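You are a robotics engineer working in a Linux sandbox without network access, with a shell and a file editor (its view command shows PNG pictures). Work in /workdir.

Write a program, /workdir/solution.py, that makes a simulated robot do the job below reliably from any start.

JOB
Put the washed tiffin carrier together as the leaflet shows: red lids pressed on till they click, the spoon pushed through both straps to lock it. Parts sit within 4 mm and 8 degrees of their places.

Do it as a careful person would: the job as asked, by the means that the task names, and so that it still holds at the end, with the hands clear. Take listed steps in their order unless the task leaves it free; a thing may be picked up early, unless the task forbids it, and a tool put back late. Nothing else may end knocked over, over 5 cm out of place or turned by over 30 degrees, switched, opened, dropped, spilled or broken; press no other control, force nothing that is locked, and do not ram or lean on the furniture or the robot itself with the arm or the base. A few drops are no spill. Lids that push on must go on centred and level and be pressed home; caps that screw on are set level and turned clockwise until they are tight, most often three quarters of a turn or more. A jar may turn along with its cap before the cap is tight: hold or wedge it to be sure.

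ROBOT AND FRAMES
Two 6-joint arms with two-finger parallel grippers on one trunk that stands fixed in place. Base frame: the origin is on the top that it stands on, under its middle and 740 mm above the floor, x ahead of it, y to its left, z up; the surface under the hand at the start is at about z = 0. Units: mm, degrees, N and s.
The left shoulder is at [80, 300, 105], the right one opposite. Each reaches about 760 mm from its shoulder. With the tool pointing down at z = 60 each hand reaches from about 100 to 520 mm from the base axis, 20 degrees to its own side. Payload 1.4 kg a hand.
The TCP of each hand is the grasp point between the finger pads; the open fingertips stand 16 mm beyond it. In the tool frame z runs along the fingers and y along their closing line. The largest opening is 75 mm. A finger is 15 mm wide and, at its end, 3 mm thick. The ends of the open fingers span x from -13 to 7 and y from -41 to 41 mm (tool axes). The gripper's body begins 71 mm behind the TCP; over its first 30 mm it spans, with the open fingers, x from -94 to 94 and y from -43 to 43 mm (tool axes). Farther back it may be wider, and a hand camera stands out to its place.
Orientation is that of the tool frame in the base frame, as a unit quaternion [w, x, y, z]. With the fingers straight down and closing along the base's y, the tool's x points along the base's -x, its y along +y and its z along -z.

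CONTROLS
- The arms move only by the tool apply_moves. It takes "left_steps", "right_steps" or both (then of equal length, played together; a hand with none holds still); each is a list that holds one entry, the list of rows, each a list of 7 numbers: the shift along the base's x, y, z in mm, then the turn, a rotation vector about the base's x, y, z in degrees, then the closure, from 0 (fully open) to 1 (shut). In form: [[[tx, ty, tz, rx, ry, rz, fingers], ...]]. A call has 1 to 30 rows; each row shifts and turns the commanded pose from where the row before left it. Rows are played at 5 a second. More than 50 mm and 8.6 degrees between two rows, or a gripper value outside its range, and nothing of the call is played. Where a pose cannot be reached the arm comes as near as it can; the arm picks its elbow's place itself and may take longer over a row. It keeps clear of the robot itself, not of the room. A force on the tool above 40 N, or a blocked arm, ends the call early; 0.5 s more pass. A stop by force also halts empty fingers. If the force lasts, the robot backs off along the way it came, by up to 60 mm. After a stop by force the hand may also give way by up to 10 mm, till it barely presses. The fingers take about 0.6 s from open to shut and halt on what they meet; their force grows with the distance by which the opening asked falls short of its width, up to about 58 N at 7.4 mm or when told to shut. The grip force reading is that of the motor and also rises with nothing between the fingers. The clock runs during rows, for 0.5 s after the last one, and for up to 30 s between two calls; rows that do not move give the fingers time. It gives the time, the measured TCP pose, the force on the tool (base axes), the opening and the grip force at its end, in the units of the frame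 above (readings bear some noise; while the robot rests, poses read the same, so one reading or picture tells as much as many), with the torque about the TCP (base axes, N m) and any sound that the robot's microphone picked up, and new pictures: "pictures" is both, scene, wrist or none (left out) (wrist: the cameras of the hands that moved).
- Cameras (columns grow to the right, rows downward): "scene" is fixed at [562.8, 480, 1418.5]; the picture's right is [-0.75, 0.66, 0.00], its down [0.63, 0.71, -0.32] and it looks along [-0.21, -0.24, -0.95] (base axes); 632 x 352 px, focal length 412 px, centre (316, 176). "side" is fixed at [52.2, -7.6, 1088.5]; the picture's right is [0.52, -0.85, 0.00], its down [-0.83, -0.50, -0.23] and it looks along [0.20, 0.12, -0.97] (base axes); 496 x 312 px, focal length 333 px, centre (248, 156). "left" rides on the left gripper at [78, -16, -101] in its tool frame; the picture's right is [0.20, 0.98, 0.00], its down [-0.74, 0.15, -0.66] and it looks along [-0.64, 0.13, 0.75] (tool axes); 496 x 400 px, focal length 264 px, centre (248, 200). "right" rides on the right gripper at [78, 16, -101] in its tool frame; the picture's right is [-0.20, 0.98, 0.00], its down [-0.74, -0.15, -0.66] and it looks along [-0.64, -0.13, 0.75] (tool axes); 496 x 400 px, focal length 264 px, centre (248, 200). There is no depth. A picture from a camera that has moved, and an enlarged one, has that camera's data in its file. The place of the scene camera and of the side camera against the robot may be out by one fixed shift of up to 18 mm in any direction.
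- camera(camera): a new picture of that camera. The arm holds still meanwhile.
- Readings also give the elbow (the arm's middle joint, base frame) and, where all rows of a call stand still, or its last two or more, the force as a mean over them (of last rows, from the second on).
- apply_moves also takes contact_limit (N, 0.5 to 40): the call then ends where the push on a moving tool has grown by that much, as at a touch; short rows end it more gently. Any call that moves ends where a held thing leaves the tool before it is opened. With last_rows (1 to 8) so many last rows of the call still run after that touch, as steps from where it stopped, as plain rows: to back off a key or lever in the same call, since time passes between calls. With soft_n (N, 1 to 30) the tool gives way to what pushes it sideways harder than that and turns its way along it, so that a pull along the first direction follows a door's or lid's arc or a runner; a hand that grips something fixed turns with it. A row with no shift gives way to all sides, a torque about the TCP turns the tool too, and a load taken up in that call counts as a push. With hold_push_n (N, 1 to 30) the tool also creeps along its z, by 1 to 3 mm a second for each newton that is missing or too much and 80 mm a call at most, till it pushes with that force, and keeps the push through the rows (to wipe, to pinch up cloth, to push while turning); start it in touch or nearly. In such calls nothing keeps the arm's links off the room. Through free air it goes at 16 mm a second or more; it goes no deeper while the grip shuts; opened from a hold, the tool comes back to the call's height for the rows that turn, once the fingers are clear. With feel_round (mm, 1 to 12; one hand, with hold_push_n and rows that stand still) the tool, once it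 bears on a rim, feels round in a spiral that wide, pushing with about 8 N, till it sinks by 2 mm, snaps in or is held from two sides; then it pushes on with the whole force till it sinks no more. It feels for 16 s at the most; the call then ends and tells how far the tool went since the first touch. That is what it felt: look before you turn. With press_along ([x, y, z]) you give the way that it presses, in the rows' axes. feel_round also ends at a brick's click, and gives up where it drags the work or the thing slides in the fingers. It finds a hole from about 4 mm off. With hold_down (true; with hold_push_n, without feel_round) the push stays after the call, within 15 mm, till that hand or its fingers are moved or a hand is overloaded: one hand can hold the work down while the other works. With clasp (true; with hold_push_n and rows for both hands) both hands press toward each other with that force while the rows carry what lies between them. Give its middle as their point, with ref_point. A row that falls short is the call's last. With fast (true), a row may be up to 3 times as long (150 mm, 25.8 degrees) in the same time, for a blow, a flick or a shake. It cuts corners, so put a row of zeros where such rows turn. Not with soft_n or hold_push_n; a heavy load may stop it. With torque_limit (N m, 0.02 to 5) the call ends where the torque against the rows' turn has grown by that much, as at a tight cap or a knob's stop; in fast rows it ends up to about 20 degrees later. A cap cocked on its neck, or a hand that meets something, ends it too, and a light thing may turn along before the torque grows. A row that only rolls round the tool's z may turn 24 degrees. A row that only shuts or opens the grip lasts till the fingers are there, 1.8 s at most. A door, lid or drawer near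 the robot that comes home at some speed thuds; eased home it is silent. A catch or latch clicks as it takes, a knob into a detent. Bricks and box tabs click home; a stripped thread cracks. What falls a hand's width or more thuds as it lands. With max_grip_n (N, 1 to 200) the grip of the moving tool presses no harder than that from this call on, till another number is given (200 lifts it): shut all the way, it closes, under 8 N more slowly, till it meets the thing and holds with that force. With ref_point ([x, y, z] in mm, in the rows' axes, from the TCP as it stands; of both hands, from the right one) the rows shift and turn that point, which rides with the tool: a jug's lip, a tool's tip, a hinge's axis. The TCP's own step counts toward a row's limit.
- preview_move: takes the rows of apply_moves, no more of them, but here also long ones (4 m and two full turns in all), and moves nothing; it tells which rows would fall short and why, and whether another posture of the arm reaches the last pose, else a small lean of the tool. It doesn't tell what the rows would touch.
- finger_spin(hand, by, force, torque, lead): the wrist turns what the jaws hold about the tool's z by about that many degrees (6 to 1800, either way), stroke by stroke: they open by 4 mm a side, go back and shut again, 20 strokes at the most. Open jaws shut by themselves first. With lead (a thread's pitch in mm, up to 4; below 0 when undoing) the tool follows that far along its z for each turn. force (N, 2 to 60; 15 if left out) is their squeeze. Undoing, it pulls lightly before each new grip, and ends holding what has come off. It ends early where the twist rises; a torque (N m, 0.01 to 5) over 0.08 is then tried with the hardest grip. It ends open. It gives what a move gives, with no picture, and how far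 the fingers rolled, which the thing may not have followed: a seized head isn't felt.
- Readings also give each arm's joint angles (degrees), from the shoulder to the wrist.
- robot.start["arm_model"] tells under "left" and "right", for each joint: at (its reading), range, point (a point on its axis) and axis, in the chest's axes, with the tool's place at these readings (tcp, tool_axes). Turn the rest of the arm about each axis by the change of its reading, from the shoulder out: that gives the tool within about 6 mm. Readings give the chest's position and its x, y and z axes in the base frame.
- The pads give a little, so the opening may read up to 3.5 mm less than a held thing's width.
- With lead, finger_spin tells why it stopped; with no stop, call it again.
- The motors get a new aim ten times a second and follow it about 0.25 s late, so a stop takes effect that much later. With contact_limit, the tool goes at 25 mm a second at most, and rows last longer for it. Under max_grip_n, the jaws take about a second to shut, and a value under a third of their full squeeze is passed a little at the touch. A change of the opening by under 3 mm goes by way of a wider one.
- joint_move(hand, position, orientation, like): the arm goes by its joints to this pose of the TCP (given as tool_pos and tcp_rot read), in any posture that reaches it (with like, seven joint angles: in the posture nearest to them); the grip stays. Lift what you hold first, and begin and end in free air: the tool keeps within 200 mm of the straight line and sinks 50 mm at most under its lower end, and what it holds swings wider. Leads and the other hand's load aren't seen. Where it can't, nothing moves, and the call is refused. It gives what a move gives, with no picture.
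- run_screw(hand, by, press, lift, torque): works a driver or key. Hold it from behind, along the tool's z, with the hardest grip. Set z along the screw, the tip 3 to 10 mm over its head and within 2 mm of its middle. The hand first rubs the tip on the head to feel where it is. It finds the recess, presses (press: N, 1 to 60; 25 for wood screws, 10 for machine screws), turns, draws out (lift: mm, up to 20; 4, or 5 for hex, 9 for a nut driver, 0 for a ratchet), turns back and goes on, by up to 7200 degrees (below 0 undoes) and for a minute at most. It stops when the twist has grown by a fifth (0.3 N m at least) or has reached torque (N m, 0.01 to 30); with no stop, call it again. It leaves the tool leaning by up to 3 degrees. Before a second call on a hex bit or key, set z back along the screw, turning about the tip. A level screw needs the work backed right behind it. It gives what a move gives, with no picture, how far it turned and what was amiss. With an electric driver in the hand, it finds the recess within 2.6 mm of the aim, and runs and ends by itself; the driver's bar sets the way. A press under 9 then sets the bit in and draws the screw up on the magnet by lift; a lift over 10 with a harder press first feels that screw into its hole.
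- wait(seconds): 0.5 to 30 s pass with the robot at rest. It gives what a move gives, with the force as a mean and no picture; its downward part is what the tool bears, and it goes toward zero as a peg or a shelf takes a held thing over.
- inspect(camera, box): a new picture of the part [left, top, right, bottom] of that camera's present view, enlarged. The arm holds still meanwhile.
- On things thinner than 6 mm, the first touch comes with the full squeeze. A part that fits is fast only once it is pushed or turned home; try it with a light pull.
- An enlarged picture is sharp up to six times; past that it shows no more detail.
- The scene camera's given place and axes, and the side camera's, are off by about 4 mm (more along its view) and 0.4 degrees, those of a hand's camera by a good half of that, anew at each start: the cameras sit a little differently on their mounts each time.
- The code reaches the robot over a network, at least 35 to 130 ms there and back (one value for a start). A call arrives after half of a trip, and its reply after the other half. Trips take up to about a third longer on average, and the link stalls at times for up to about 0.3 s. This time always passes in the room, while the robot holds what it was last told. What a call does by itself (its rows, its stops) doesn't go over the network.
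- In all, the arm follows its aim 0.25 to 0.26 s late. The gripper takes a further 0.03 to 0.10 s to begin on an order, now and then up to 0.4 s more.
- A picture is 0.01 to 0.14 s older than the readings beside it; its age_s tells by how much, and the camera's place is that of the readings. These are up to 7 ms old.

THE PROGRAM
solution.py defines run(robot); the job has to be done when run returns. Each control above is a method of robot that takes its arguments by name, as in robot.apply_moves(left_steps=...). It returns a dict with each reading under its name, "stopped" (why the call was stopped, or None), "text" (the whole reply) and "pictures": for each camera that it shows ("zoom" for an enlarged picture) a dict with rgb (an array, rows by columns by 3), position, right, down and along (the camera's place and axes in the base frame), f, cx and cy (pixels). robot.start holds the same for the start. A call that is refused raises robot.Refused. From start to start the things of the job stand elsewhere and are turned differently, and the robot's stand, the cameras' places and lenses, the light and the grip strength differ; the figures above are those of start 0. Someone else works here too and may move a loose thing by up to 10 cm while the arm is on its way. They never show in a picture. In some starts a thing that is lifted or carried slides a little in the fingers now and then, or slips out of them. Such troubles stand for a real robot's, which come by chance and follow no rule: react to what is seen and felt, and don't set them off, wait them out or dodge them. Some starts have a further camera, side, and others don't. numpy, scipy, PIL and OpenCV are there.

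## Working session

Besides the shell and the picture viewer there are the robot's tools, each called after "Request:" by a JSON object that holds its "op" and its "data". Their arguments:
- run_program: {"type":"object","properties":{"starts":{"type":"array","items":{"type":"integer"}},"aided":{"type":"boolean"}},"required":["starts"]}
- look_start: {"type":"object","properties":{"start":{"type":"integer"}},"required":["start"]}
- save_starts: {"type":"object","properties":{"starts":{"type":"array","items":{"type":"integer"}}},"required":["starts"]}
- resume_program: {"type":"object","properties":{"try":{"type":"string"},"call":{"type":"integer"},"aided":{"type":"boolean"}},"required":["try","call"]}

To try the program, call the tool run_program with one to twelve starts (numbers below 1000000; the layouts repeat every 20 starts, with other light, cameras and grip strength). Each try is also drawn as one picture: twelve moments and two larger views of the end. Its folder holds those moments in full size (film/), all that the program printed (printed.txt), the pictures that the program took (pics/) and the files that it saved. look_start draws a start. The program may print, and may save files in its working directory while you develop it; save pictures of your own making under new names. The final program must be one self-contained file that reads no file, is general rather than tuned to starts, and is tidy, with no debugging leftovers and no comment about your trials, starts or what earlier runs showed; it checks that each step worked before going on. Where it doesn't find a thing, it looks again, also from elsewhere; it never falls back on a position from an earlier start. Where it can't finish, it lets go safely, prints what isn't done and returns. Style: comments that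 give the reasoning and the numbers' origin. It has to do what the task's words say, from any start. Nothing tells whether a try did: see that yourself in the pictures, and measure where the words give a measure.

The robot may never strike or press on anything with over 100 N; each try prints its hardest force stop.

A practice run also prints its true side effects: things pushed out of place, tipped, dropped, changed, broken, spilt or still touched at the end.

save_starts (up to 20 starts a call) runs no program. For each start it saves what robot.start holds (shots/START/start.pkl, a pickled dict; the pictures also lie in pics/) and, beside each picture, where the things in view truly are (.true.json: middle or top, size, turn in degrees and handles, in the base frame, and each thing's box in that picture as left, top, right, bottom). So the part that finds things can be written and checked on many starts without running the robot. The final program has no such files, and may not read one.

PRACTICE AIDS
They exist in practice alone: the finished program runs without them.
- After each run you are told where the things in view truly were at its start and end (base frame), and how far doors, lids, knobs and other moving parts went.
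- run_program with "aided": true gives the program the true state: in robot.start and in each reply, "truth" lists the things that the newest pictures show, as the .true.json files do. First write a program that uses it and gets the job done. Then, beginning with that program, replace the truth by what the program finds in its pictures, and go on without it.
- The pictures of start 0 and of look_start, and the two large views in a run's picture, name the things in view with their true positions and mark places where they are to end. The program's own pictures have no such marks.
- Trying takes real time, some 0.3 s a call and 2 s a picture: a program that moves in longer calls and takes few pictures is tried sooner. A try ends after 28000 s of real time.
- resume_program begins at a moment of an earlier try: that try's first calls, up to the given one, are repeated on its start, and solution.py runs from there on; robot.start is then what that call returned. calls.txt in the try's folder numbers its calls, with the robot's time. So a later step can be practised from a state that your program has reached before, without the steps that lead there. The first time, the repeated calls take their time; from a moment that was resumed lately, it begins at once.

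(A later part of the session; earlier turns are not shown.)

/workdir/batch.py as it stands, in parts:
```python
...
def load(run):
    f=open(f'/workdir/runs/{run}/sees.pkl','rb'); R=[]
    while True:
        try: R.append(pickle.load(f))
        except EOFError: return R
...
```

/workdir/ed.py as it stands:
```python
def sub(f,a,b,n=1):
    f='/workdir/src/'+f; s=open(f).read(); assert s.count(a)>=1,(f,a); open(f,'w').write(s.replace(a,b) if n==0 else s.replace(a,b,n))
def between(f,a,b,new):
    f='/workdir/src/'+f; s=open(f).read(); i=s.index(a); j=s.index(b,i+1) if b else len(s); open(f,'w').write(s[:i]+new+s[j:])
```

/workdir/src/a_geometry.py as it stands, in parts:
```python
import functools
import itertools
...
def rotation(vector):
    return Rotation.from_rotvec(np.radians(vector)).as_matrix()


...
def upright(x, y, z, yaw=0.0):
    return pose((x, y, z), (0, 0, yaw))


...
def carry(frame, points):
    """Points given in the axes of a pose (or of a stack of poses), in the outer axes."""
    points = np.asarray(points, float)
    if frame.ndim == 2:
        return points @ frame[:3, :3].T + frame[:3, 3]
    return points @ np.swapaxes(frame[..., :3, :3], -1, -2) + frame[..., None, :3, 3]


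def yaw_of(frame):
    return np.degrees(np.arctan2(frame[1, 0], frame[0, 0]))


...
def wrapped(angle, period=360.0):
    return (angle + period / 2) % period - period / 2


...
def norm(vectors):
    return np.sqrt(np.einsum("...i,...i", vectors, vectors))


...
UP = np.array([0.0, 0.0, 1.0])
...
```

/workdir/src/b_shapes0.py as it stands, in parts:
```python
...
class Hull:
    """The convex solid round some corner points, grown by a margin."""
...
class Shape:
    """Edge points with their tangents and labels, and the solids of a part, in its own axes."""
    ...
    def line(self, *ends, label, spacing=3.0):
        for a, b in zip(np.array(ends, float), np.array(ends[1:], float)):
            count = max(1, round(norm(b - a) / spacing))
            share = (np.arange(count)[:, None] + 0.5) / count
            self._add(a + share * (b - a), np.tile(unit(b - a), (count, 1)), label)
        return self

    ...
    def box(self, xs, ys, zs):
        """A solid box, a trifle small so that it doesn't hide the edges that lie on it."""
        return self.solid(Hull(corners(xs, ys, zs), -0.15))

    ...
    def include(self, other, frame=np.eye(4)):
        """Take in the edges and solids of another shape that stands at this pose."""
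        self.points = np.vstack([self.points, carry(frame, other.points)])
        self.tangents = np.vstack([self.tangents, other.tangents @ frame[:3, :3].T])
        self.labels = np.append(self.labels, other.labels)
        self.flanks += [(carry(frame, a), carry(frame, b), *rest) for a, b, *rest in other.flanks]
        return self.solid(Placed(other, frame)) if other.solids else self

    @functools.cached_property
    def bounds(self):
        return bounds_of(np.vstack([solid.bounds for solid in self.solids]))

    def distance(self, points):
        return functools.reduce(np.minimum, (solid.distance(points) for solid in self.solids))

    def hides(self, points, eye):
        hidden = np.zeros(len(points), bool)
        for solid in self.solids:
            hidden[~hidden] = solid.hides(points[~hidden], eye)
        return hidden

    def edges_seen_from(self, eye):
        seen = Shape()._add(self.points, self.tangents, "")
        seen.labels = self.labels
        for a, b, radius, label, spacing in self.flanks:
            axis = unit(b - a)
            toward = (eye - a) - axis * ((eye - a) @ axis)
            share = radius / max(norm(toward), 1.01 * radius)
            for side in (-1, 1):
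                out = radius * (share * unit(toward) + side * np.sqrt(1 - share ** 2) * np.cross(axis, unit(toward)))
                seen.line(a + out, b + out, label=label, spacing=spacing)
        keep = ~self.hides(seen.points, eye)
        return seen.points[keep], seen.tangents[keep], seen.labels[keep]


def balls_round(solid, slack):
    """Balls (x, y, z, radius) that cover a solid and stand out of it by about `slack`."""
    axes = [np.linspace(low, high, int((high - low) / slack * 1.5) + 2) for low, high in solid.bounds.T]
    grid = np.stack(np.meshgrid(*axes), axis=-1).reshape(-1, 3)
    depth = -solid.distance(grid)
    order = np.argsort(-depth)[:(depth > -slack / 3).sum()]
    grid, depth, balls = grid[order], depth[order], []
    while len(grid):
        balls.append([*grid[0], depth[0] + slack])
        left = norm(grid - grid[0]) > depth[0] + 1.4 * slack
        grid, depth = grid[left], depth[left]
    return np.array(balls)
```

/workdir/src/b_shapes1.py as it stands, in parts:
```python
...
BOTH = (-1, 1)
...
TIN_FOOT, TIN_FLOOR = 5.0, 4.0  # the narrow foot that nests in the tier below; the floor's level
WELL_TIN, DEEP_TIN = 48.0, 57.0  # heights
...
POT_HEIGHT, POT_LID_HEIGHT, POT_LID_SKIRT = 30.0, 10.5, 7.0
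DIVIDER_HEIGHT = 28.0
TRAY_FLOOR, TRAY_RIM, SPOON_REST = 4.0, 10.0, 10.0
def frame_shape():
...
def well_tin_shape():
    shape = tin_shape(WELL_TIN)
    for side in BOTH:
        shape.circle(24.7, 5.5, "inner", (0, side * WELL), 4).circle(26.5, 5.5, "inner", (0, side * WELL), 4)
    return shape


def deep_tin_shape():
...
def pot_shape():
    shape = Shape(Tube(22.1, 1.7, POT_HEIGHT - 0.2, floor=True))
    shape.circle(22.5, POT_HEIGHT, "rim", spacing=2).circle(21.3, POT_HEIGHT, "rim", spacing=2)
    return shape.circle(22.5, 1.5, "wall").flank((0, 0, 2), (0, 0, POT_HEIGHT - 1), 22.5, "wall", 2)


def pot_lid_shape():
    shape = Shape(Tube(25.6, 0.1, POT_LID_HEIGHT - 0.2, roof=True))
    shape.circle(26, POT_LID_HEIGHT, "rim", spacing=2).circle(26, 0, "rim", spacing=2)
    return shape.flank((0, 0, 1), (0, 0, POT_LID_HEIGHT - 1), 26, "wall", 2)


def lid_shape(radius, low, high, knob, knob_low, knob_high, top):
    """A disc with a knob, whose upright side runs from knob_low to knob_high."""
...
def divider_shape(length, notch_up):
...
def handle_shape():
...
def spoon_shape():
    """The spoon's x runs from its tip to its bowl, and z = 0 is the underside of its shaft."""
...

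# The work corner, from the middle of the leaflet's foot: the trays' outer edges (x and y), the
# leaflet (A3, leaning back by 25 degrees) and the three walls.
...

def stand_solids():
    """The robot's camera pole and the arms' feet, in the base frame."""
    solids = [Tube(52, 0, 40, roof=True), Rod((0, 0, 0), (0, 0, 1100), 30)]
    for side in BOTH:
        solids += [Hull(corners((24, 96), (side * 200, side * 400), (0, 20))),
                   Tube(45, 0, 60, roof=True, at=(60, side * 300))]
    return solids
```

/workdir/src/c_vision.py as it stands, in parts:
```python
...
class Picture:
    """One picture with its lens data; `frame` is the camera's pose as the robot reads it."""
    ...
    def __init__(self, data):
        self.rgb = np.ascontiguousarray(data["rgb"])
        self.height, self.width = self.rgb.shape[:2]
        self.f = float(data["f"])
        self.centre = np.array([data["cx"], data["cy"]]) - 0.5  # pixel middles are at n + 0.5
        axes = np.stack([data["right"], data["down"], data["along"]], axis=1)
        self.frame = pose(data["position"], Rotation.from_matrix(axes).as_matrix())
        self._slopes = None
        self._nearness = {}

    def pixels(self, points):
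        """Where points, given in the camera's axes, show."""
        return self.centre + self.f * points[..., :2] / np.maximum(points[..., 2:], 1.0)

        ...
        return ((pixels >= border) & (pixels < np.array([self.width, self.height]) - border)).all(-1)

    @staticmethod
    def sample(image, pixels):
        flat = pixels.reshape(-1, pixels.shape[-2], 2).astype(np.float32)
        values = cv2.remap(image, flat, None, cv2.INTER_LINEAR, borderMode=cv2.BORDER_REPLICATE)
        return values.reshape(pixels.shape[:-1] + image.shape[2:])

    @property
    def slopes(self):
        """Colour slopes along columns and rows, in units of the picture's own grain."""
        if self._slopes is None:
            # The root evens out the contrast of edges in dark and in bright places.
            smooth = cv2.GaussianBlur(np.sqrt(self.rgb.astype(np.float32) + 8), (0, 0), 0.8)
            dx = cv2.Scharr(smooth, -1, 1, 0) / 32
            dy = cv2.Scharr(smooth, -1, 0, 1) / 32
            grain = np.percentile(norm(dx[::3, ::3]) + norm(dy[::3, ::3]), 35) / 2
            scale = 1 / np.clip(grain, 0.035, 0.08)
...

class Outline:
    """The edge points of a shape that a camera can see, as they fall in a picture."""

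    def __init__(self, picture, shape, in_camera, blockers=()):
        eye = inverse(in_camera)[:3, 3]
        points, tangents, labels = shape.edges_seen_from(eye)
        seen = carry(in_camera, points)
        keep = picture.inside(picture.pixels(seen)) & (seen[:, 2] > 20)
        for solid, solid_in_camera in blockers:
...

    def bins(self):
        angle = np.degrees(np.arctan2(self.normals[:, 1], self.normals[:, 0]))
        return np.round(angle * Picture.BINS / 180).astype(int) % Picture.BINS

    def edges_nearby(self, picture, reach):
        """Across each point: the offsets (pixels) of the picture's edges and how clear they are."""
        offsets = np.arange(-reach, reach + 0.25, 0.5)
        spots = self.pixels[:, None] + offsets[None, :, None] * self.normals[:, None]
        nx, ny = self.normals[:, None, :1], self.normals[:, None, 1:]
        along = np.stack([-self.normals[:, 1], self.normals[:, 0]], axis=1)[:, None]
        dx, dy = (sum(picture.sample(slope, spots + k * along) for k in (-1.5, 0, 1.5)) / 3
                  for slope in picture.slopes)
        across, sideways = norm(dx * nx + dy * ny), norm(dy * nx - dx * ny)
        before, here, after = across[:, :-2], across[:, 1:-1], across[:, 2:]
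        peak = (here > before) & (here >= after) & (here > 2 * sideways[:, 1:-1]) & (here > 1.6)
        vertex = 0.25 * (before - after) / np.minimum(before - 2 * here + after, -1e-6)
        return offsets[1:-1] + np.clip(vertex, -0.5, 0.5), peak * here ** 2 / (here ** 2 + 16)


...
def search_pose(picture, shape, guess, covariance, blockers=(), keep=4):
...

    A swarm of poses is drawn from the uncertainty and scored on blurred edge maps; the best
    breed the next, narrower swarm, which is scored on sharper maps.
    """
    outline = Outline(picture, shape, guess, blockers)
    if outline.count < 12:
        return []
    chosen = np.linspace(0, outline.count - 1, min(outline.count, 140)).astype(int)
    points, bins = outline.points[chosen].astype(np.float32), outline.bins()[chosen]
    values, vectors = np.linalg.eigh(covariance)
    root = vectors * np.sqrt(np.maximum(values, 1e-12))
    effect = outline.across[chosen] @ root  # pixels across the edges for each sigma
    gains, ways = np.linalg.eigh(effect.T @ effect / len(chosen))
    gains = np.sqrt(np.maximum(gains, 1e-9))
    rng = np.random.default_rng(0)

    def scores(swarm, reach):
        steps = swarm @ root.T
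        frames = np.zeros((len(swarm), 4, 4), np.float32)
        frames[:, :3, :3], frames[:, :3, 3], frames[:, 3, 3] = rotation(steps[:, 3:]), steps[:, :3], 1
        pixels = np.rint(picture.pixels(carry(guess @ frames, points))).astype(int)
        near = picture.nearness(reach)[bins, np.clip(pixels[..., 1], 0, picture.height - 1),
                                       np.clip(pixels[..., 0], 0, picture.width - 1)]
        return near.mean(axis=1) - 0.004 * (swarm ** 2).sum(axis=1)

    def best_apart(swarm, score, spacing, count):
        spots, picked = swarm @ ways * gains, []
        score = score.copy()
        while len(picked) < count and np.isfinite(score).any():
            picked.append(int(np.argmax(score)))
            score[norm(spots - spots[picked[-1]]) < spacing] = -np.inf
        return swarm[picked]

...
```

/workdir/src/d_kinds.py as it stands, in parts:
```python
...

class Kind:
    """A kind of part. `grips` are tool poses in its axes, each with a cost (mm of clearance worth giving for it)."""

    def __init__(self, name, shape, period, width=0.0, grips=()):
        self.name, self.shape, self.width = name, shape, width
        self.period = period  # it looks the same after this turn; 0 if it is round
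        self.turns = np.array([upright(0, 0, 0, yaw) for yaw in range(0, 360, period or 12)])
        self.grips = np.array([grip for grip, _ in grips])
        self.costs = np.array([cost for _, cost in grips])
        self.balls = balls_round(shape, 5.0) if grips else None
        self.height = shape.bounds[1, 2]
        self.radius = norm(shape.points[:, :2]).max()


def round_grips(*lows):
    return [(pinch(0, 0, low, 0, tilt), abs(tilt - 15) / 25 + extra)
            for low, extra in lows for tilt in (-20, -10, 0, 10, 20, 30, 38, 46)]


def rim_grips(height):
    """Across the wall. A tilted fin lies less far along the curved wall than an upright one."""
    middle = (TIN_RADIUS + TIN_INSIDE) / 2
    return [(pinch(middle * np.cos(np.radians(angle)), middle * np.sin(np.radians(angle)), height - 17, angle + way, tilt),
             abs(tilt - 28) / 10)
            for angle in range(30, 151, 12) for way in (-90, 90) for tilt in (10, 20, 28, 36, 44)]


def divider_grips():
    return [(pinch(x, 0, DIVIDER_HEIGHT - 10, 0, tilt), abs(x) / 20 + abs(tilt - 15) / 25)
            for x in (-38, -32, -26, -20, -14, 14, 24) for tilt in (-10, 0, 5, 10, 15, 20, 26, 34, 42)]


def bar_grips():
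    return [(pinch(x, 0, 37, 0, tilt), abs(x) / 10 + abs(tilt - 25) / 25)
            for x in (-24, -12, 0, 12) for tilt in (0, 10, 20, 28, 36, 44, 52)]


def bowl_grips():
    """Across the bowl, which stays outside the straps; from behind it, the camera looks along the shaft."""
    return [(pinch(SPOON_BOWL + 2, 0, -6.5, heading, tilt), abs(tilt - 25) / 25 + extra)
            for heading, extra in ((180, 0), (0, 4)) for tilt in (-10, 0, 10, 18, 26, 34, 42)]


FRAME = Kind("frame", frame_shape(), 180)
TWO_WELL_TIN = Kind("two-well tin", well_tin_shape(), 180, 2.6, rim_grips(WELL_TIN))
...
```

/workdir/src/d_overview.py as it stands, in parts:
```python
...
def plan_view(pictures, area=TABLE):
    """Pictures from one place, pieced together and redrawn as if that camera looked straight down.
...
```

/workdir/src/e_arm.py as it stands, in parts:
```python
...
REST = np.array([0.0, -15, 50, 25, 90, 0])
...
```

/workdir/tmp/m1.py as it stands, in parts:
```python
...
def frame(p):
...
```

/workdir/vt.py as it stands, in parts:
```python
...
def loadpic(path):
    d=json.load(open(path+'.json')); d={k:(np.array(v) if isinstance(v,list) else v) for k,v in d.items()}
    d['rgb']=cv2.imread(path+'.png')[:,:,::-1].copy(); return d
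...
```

View /workdir/tmp/a.png

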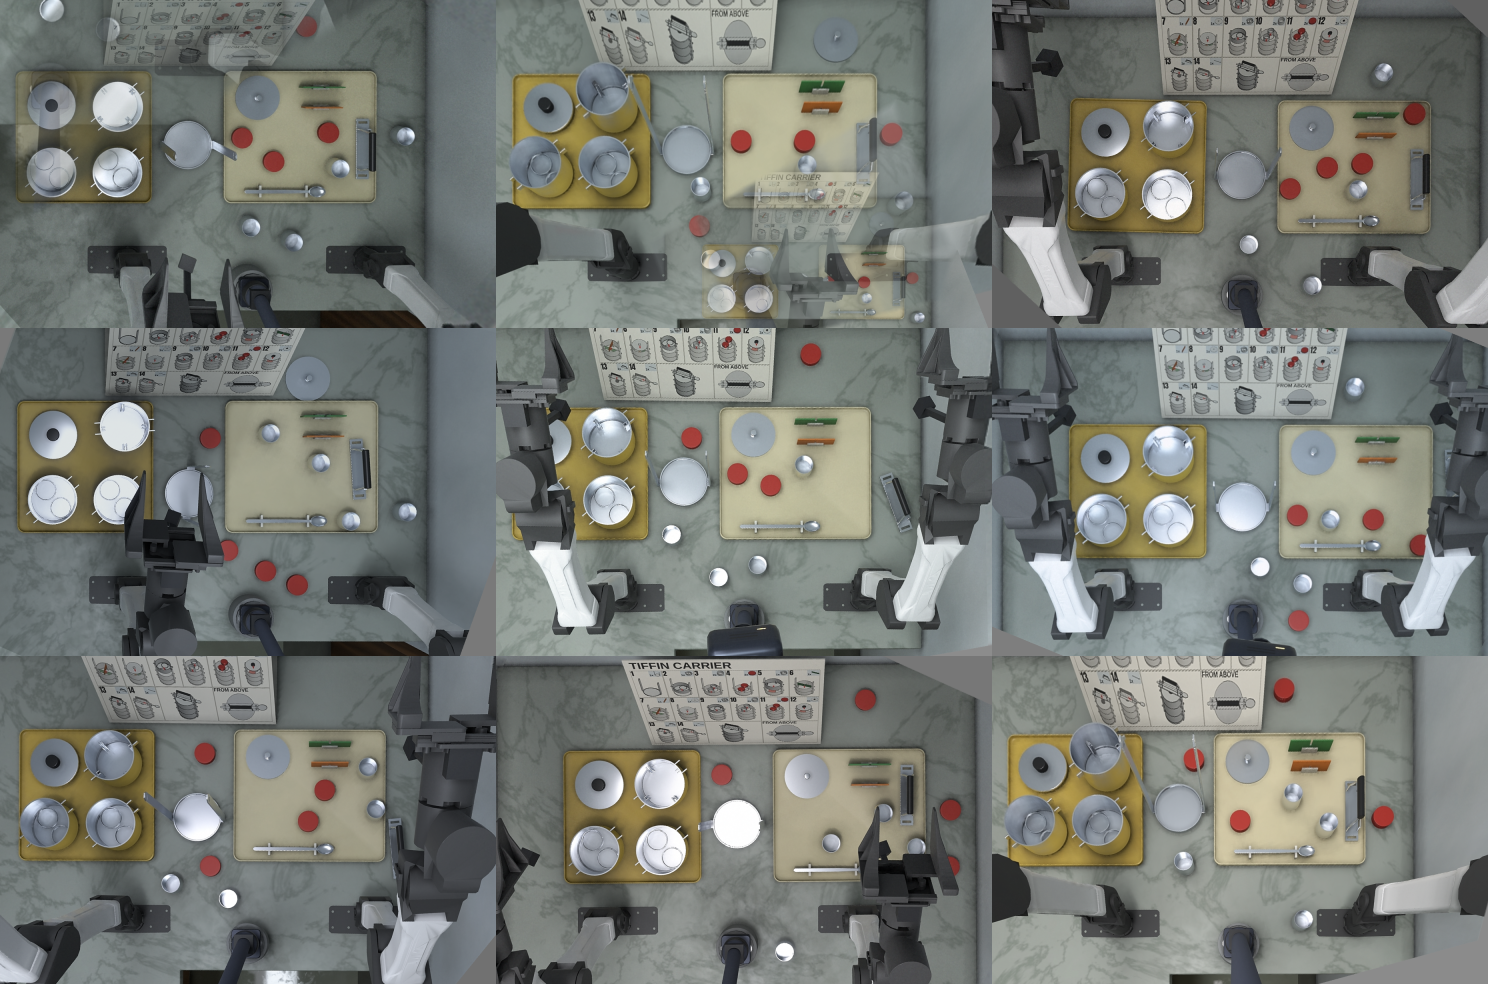

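```bash
cd /workdir
python3 - <<'EOF'
from ed import *
# ---- Picture: distance maps as bytes, colour masks
between('c_vision.py','        self._slopes = None','    def pixels',"\n")
between('c_vision.py','    @property\n    def slopes','class Outline','''    @functools.cached_property
    def slopes(self):
        """Colour slopes along columns and rows, in units of the picture's own grain."""
        # The root evens out the contrast of edges in dark and in bright places.
        smooth = cv2.GaussianBlur(np.sqrt(self.rgb.astype(np.float32) + 8), (0, 0), 0.8)
        dx = cv2.Scharr(smooth, -1, 1, 0) / 32
        dy = cv2.Scharr(smooth, -1, 0, 1) / 32
        grain = np.percentile(norm(dx[::3, ::3]) + norm(dy[::3, ::3]), 35) / 2
        scale = np.float32(1 / np.clip(grain, 0.035, 0.08))
        return dx * scale, dy * scale

    @functools.cached_property
    def gaps(self):
        """For each edge direction, a map of the distance to the nearest such edge, in quarter pixels."""
        dx, dy = self.slopes
        xx, yy, xy = (np.einsum("ijk,ijk->ij", a, b) for a, b in ((dx, dx), (dy, dy), (dx, dy)))
        angle = 0.5 * np.arctan2(2 * xy, xx - yy)
        strength = 20 * np.sqrt(np.hypot(xx - yy, 2 * xy))
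        edges = cv2.Canny((strength * np.cos(angle)).astype(np.int16), (strength * np.sin(angle)).astype(np.int16),
                          45, 90, L2gradient=True) > 0
        maps = []
        for k in range(self.BINS):
            free = np.ones(edges.shape, np.uint8)
            free[edges] = np.abs(wrapped(np.degrees(angle[edges]) - 180 * k / self.BINS, 180)) > 16
            maps.append(cv2.convertScaleAbs(np.minimum(cv2.distanceTransform(free, cv2.DIST_L2, 3), 64), alpha=4))
        return np.stack(maps)

    def only(self, colour):
        """The same picture, but blind to edges that don't border on this colour (None: any)."""
        if colour is None:
            return self
        hue, spread, saturation = colour
        hsv = cv2.cvtColor(cv2.blur(self.rgb, (2, 2)), cv2.COLOR_RGB2HSV_FULL).astype(np.float32)
        right = (np.abs(wrapped(hsv[..., 0] * 360 / 256 - hue)) < spread) & (hsv[..., 1] > 255 * saturation) & (hsv[..., 2] > 25)
        near = cv2.dilate(cv2.erode(right.astype(np.uint8), np.ones((2, 2))), np.ones((9, 9)))
        result = copy.copy(self)
        result.slopes = [slope * near[..., None] for slope in self.slopes]
        vars(result).pop("gaps", None)
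        return result


def nearness(reach):
    """For each value of a map of gaps: 1 on an edge, fading over `reach` pixels."""
    return 1 / (1 + (np.arange(256, dtype=np.float32) / 4 / reach) ** 2)


def direction_bins(normals):
    return np.round(np.arctan2(normals[:, 1], normals[:, 0]) * Picture.BINS / np.pi).astype(int) % Picture.BINS


''')
between('c_vision.py','    def bins(self):','    def edges_nearby','''    def lie(self, picture, reach):
        """How well the outline lies on the picture's edges, from 0 to 1."""
        columns, rows = np.rint(self.pixels).astype(int).T
        return float(nearness(reach)[picture.gaps[direction_bins(self.normals), rows, columns]].sum() / max(self.count, 1))

''')
sub('c_vision.py','outline.bins()[chosen]','direction_bins(outline.normals[chosen])')
between('c_vision.py','        near = picture.nearness(reach)','    def best_apart','''        gaps = picture.gaps[bins, np.clip(pixels[..., 1], 0, picture.height - 1), np.clip(pixels[..., 0], 0, picture.width - 1)]
        return nearness(reach)[gaps].mean(axis=1) - 0.004 * (swarm ** 2).sum(axis=1)

''')
sub('a_geometry.py','import functools','import copy\nimport functools')
# ---- shapes: trays, holders, rests
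between('b_shapes1.py','# The work corner','def stand_solids','''def holder_shape():
    """The two cheeks between which a divider stands."""
    return Shape().box((-20, 20), (1.8, 6), (0, 11)).box((-20, 20), (-6, -1.8), (0, 11))


def rests_shape():
    """The two blocks on which the spoon lies, in the spoon's axes."""
    return Shape().box((-63, -57), (-15, 15), (-SPOON_REST, 0)).box((52, 58), (-15, 15), (-SPOON_REST, 0))


def tray_shape(x, y):
    """A tray that reaches this far from its middle; its corners are rounded."""
    shape = Shape().box((-x, x), (-y, y), (0, TRAY_FLOOR))
    for side in BOTH:
        shape.line((side * x, 20 - y, TRAY_RIM), (side * x, y - 20, TRAY_RIM), label="rim", spacing=8)
        shape.line((20 - x, side * y, TRAY_RIM), (x - 20, side * y, TRAY_RIM), label="rim", spacing=8)
        shape.box((side * (x - 4), side * x), (-y, y), (0, TRAY_RIM)).box((-x, x), (side * (y - 4), side * y), (0, TRAY_RIM))
    return shape


# The work corner, from the middle of the leaflet's foot: the leaflet (A3, leaning back by 25
# degrees), the three walls, and the point midway between the two trays.
LEAFLET = np.array([(0, -210, 0), (0, 210, 0), (125, 210, 268), (125, -210, 268)], float)
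WALL_AHEAD, WALL_ASIDE = 200.0, 600.0
BETWEEN_TRAYS = np.array([-180.0, -12.5, 0.0])


def room_shape():
    far = 2000
    shape = Shape(Hull(np.vstack([LEAFLET, LEAFLET * (1, 1, 0) + (10, 0, 0)]), -0.15))
    shape.line(*LEAFLET, LEAFLET[0], label="leaflet", spacing=8)
    shape.box((-far, far), (-far, far), (-100, 0)).box((WALL_AHEAD, far), (-far, far), (0, far))
    for side in BOTH:
        shape.box((-far, far), (side * WALL_ASIDE, side * far), (0, far))
    return shape


''')
between('d_kinds.py','class Kind:','def round_grips','''class Kind:
    """A kind of thing.

    It looks the same after a turn by `period` (0 if it is round), and its edges at the height
    `level` make up its outline from above. `grips` are tool poses in its axes, each with a cost
    (mm of clearance worth giving for it); between the pads it is `width` wide.
    """

    def __init__(self, name, shape, period, level=0.0, width=0.0, grips=(), colour=None):
        self.name, self.shape, self.period, self.level = name, shape, period, level
        self.width, self.colour = width, colour
        self.turns = np.array([upright(0, 0, 0, yaw) for yaw in range(0, 360, period or 12)])
        self.grips = np.array([grip for grip, _ in grips])
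        self.costs = np.array([cost for _, cost in grips])
        self.balls = balls_round(shape, 5.0) if grips else None
        self.height = shape.bounds[1, 2]
        self.radius = norm(shape.points[:, :2]).max(initial=0)


''')
between('d_kinds.py','FRAME = Kind',None,'''# Hue, its spread (degrees) and least saturation. The yellow tray's hue is about 45.
RED, ORANGE, GREEN = (358, 14, 0.35), (23, 12, 0.35), (125, 35, 0.25)

FRAME = Kind("frame", frame_shape(), 180, 7.7)
TWO_WELL_TIN = Kind("two-well tin", well_tin_shape(), 180, WELL_TIN, 2.6, rim_grips(WELL_TIN))
GROOVED_TIN = Kind("deep tin", deep_tin_shape(), 180, DEEP_TIN, 2.6, rim_grips(DEEP_TIN))
POT = Kind("pot", pot_shape(), 0, POT_HEIGHT, 45, round_grips((POT_HEIGHT - 14, 0), (POT_HEIGHT - 9, 1.5)))
POT_LID = Kind("red lid", pot_lid_shape(), 0, POT_LID_HEIGHT, 52, round_grips((2.5, 0)), RED)
LONG_DIVIDER = Kind("long divider", divider_shape(104, True), 180, DIVIDER_HEIGHT, 3, divider_grips(), GREEN)
SHORT_DIVIDER = Kind("short divider", divider_shape(92, False), 180, DIVIDER_HEIGHT, 3, divider_grips(), ORANGE)
FLAT_LID = Kind("flat lid", lid_shape(55.5, 0, 2, 7.8, 4.5, 12.8, 14), 0, 2, 15.6, round_grips((4.5, 0)))
KNOB_LID = Kind("knobbed lid", lid_shape(60.5, TIN_FOOT, 8, 15.6, 9.4, 19.6, 21), 0, 8, 31.2, round_grips((10.5, 0)))
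HANDLE = Kind("handle", handle_shape(), 180, 4, 16, bar_grips())
SPOON = Kind("spoon", spoon_shape(), 360, 0, 27, bowl_grips())
HOLDER, RESTS = Kind("holder", holder_shape(), 180), Kind("spoon rests", rests_shape(), 360)
OBLONG_TRAY = Kind("cream tray", tray_shape(165, 195), 180, TRAY_RIM)
SQUARE_TRAY = Kind("yellow tray", tray_shape(170, 170), 90, TRAY_RIM)
ROOM = Kind("room", room_shape(), 360)
''')
EOF
cat >> src/d_overview.py <<'EOF'


def likely_places(view, kind, floor, count):
    """Poses in the camera's axes at which a kind's outline from above lies best on a plan view's edges."""
    shape, step = kind.shape, 2
    level = (np.abs(shape.points[:, 2] - kind.level) < 1) & (np.abs(shape.tangents[:, 2]) < 0.1)
    level &= shape.labels != "knob"
    chosen = np.flatnonzero(level)[np.linspace(0, level.sum() - 1, min(level.sum(), 64)).astype(int)]
    points, tangents = shape.points[chosen] * (1, 1, 0), shape.tangents[chosen]
    depth = view.frame[2, 3] - floor - kind.level
    reach = norm(points).max() * view.f / depth
    # Turns that move the outline's far end by about five pixels; one turn will do for a circle.
    circle = np.ptp(norm(points)) < 3.5
    yaws = [0.0] if circle else np.arange(0, kind.period, np.degrees(5 / reach))
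    border = int(reach / step) + 2
    maps = np.pad((100 * nearness(2.0 if circle else 3.0)).astype(np.int16)[view.gaps[:, ::step, ::step]], [(0, 0), (border,) * 2, (border,) * 2])
    height, width = np.array(maps.shape[1:]) - 2 * border
    best, best_yaw = np.zeros((height, width), np.float32), np.zeros((height, width))
    for yaw in yaws:
        turn = view.frame[:3, :3].T @ rotation((0, 0, yaw))
        shifts = np.rint((points @ turn.T)[:, :2] * view.f / depth / step).astype(int) + border
        total = np.zeros((height, width), np.int16)
        for (column, row), direction in zip(shifts, direction_bins(np.cross(UP, tangents) @ turn.T)):
            total += maps[direction, row:row + height, column:column + width]
        best_yaw[total > best] = yaw
        best = np.maximum(best, total)
    best /= 100 * len(points)
    # Where edges of all directions crowd, anything fits.
    crowd = cv2.blur(maps.mean(axis=0, dtype=np.float32), (border, border))[border:-border, border:-border] / 100
    best = (best - crowd) / (1.05 - crowd)
    rows, columns = np.nonzero((best == cv2.dilate(best, np.ones((9, 9)))) & (best > 0.3))
    for k in np.argsort(-best[rows, columns])[:count]:
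        across = (step * np.array([columns[k], rows[k]]) - view.centre) * depth / view.f
        top = carry(view.frame, (*across, depth))
        yield best[rows[k], columns[k]], upright(*top[:2], floor, best_yaw[rows[k], columns[k]])
EOF
cat > sv.py <<'EOF'
from vt import *
import pickle
def rundir(st): return sorted(glob.glob(f'runs/009_start{st}')+glob.glob(f'runs/016_start{st}')+glob.glob(f'runs/017_start{st}'))[-1]
def tiles(st):
    d=rundir(st); z=sorted(glob.glob(d+'/pics/*_zoom.png')); s=sorted(glob.glob(d+'/pics/*_scene.png'))[-1]
    ps=[Picture(loadpic(p[:-4])) for p in [s]+z]
    return [p for p in ps if norm(p.frame[:3,3]-ps[0].frame[:3,3])<1]
NAMES = {'tiffin frame': FRAME, 'two-well tin': TWO_WELL_TIN, 'pickle pot': POT, 'deep grooved tin': GROOVED_TIN, 'long divider': LONG_DIVIDER, 'short divider': SHORT_DIVIDER, 'flat inner lid': FLAT_LID, 'black-knobbed lid': KNOB_LID, 'carrying handle': HANDLE, 'locking spoon': SPOON, 'pickle pot lid': POT_LID}
def truth(st):
    out={}
    for f in glob.glob(f'shots/{st}/pics/*.true.json'):
        j=json.load(open(f)); j=j if isinstance(j,list) else next(v for v in j.values() if isinstance(v,list))
        for x in j: out[(x['name'],tuple(x['centre']))]=x
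    return [(NAMES[x['name']],np.array(x['centre']),x['yaw']) for x in out.values()]
EOF
cat > tmp/m.py <<'EOF'
import sys; sys.path.insert(0,'/workdir')
from sv import *
for st in map(int,sys.argv[1:]):
    v=plan_view(tiles(st)); tr=truth(st); t=time.time(); v.gaps; print('start',st,'gaps %.2f'%(time.time()-t))
    for kind in [OBLONG_TRAY,SQUARE_TRAY]+list(dict.fromkeys(NAMES.values())):
        t=time.time(); c=list(likely_places(v.only(kind.colour),kind,14 if kind is SPOON else 2,9)); mine=[p for k,p,_ in tr if k is kind]
        print(f' {kind.name[:9]:9s} {time.time()-t:.1f}s n={len(mine)}',' '.join(('*' if any(norm((p-T[:3,3])[:2])<30 for p in mine) else '')+'%.2f'%s for s,T in c), (c[0][1][:2,3].round(),round(yaw_of(c[0][1]))) if not mine and c else '')
EOF
python3 tmp/m.py 2 4 9
```

```text
start 2 gaps 0.18
 cream tra 0.3s n=0 0.76 0.54 0.53 0.51 0.50 0.50 0.48 0.48 0.47 (array([ 363., -124.]), 0)
 yellow tr 0.1s n=0 0.62 0.60 0.59 0.57 0.54 0.48 0.46 0.45 0.44 (array([ 363., -139.]), 0)
 frame     0.0s n=1 *0.81 0.67 0.64 0.61 0.59 0.56 0.43 0.43 0.42 
 two-well  0.0s n=2 *0.77 0.74 *0.72 0.69 0.60 0.56 *0.53 0.53 0.45 
 pot       0.0s n=4 *0.76 0.75 *0.74 0.74 *0.70 *0.67 0.54 0.53 0.53 
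 deep tin  0.0s n=1 0.76 0.75 *0.71 0.70 0.61 0.55 0.53 0.50 0.50 
 long divi 0.2s n=1 *0.81 *0.71 0.38 0.37 
 short div 0.2s n=1 *0.83 *0.69 
 flat lid  0.0s n=1 *0.80 0.79 0.65 0.63 0.61 0.56 0.47 0.40 0.38 
 knobbed l 0.0s n=1 0.80 *0.78 0.66 0.62 0.62 0.61 0.57 0.55 0.53 
 handle    0.1s n=1 *0.78 0.65 0.58 0.57 0.53 0.52 0.51 0.50 0.48 
 spoon     0.3s n=1 *0.82 0.72 0.71 0.71 0.71 0.70 0.70 0.70 0.69 
 red lid   0.1s n=2 *0.86 0.84 *0.82 0.79 
start 4 gaps 0.18
 cream tra 0.3s n=0 0.76 0.64 0.64 0.63 0.55 0.54 0.54 0.53 0.51 (array([ 312., -280.]), 0)
 yellow tr 0.1s n=0 0.70 0.60 0.59 0.58 0.55 0.54 0.53 0.46 0.45 (array([308., 260.]), 88)
 frame     0.0s n=1 *0.82 0.68 0.68 0.65 0.60 0.59 0.56 0.44 0.41 
 two-well  0.0s n=2 0.77 0.70 *0.69 *0.67 0.66 *0.66 *0.60 0.58 0.41 
 pot       0.0s n=4 0.77 0.76 *0.75 *0.71 0.70 0.70 0.69 *0.67 *0.65 
 deep tin  0.0s n=1 0.77 *0.73 0.65 0.65 0.64 0.63 0.56 0.53 0.40 
 long divi 0.2s n=1 *0.77 *0.75 0.37 
 short div 0.2s n=1 *0.78 *0.76 0.46 0.41 0.34 0.32 
 flat lid  0.0s n=1 *0.88 0.78 0.73 0.69 0.65 0.56 0.49 0.42 0.41 
 knobbed l 0.0s n=1 0.81 *0.77 0.73 0.71 0.69 0.67 0.65 0.59 0.43 
 handle    0.1s n=1 *0.84 0.55 0.53 0.51 0.50 0.49 0.48 0.47 0.45 
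 spoon     0.3s n=1 *0.80 0.73 0.73 0.73 0.70 0.70 0.70 0.69 0.69 
 red lid   0.1s n=2 *0.85 0.84 *0.83 0.78 
start 9 gaps 0.18
 cream tra 0.3s n=0 0.71 0.68 0.67 0.63 0.63 0.62 0.59 0.54 0.53 (array([ 332., -269.]), 0)
 yellow tr 0.2s n=0 0.76 0.65 0.55 0.54 0.52 0.52 0.52 0.51 0.50 (array([334., 276.]), 1)
 frame     0.0s n=1 *0.74 0.69 0.66 0.65 0.64 0.64 0.64 0.61 0.59 
 two-well  0.0s n=2 *0.74 0.72 *0.70 *0.69 0.67 0.66 0.62 *0.60 0.55 
 pot       0.0s n=4 0.79 0.78 *0.78 0.77 0.77 *0.76 0.62 *0.59 *0.57 
 deep tin  0.0s n=1 0.74 0.73 0.71 0.69 *0.67 0.67 *0.63 0.60 0.52 
 long divi 0.2s n=1 *0.80 0.30 
 short div 0.2s n=1 *0.80 
 flat lid  0.0s n=1 *0.85 0.78 0.77 0.73 0.67 0.51 0.46 0.42 0.39 
 knobbed l 0.0s n=1 *0.84 0.81 0.76 0.73 0.72 0.68 0.66 0.62 0.62 
 handle    0.1s n=1 *0.80 0.58 0.57 0.57 0.55 0.53 0.51 0.51 0.51 
 spoon     0.3s n=1 0.68 0.68 0.68 0.68 0.68 0.67 0.67 0.67 *0.67 
 red lid   0.2s n=2 *0.85 *0.82 0.81 0.35 
```

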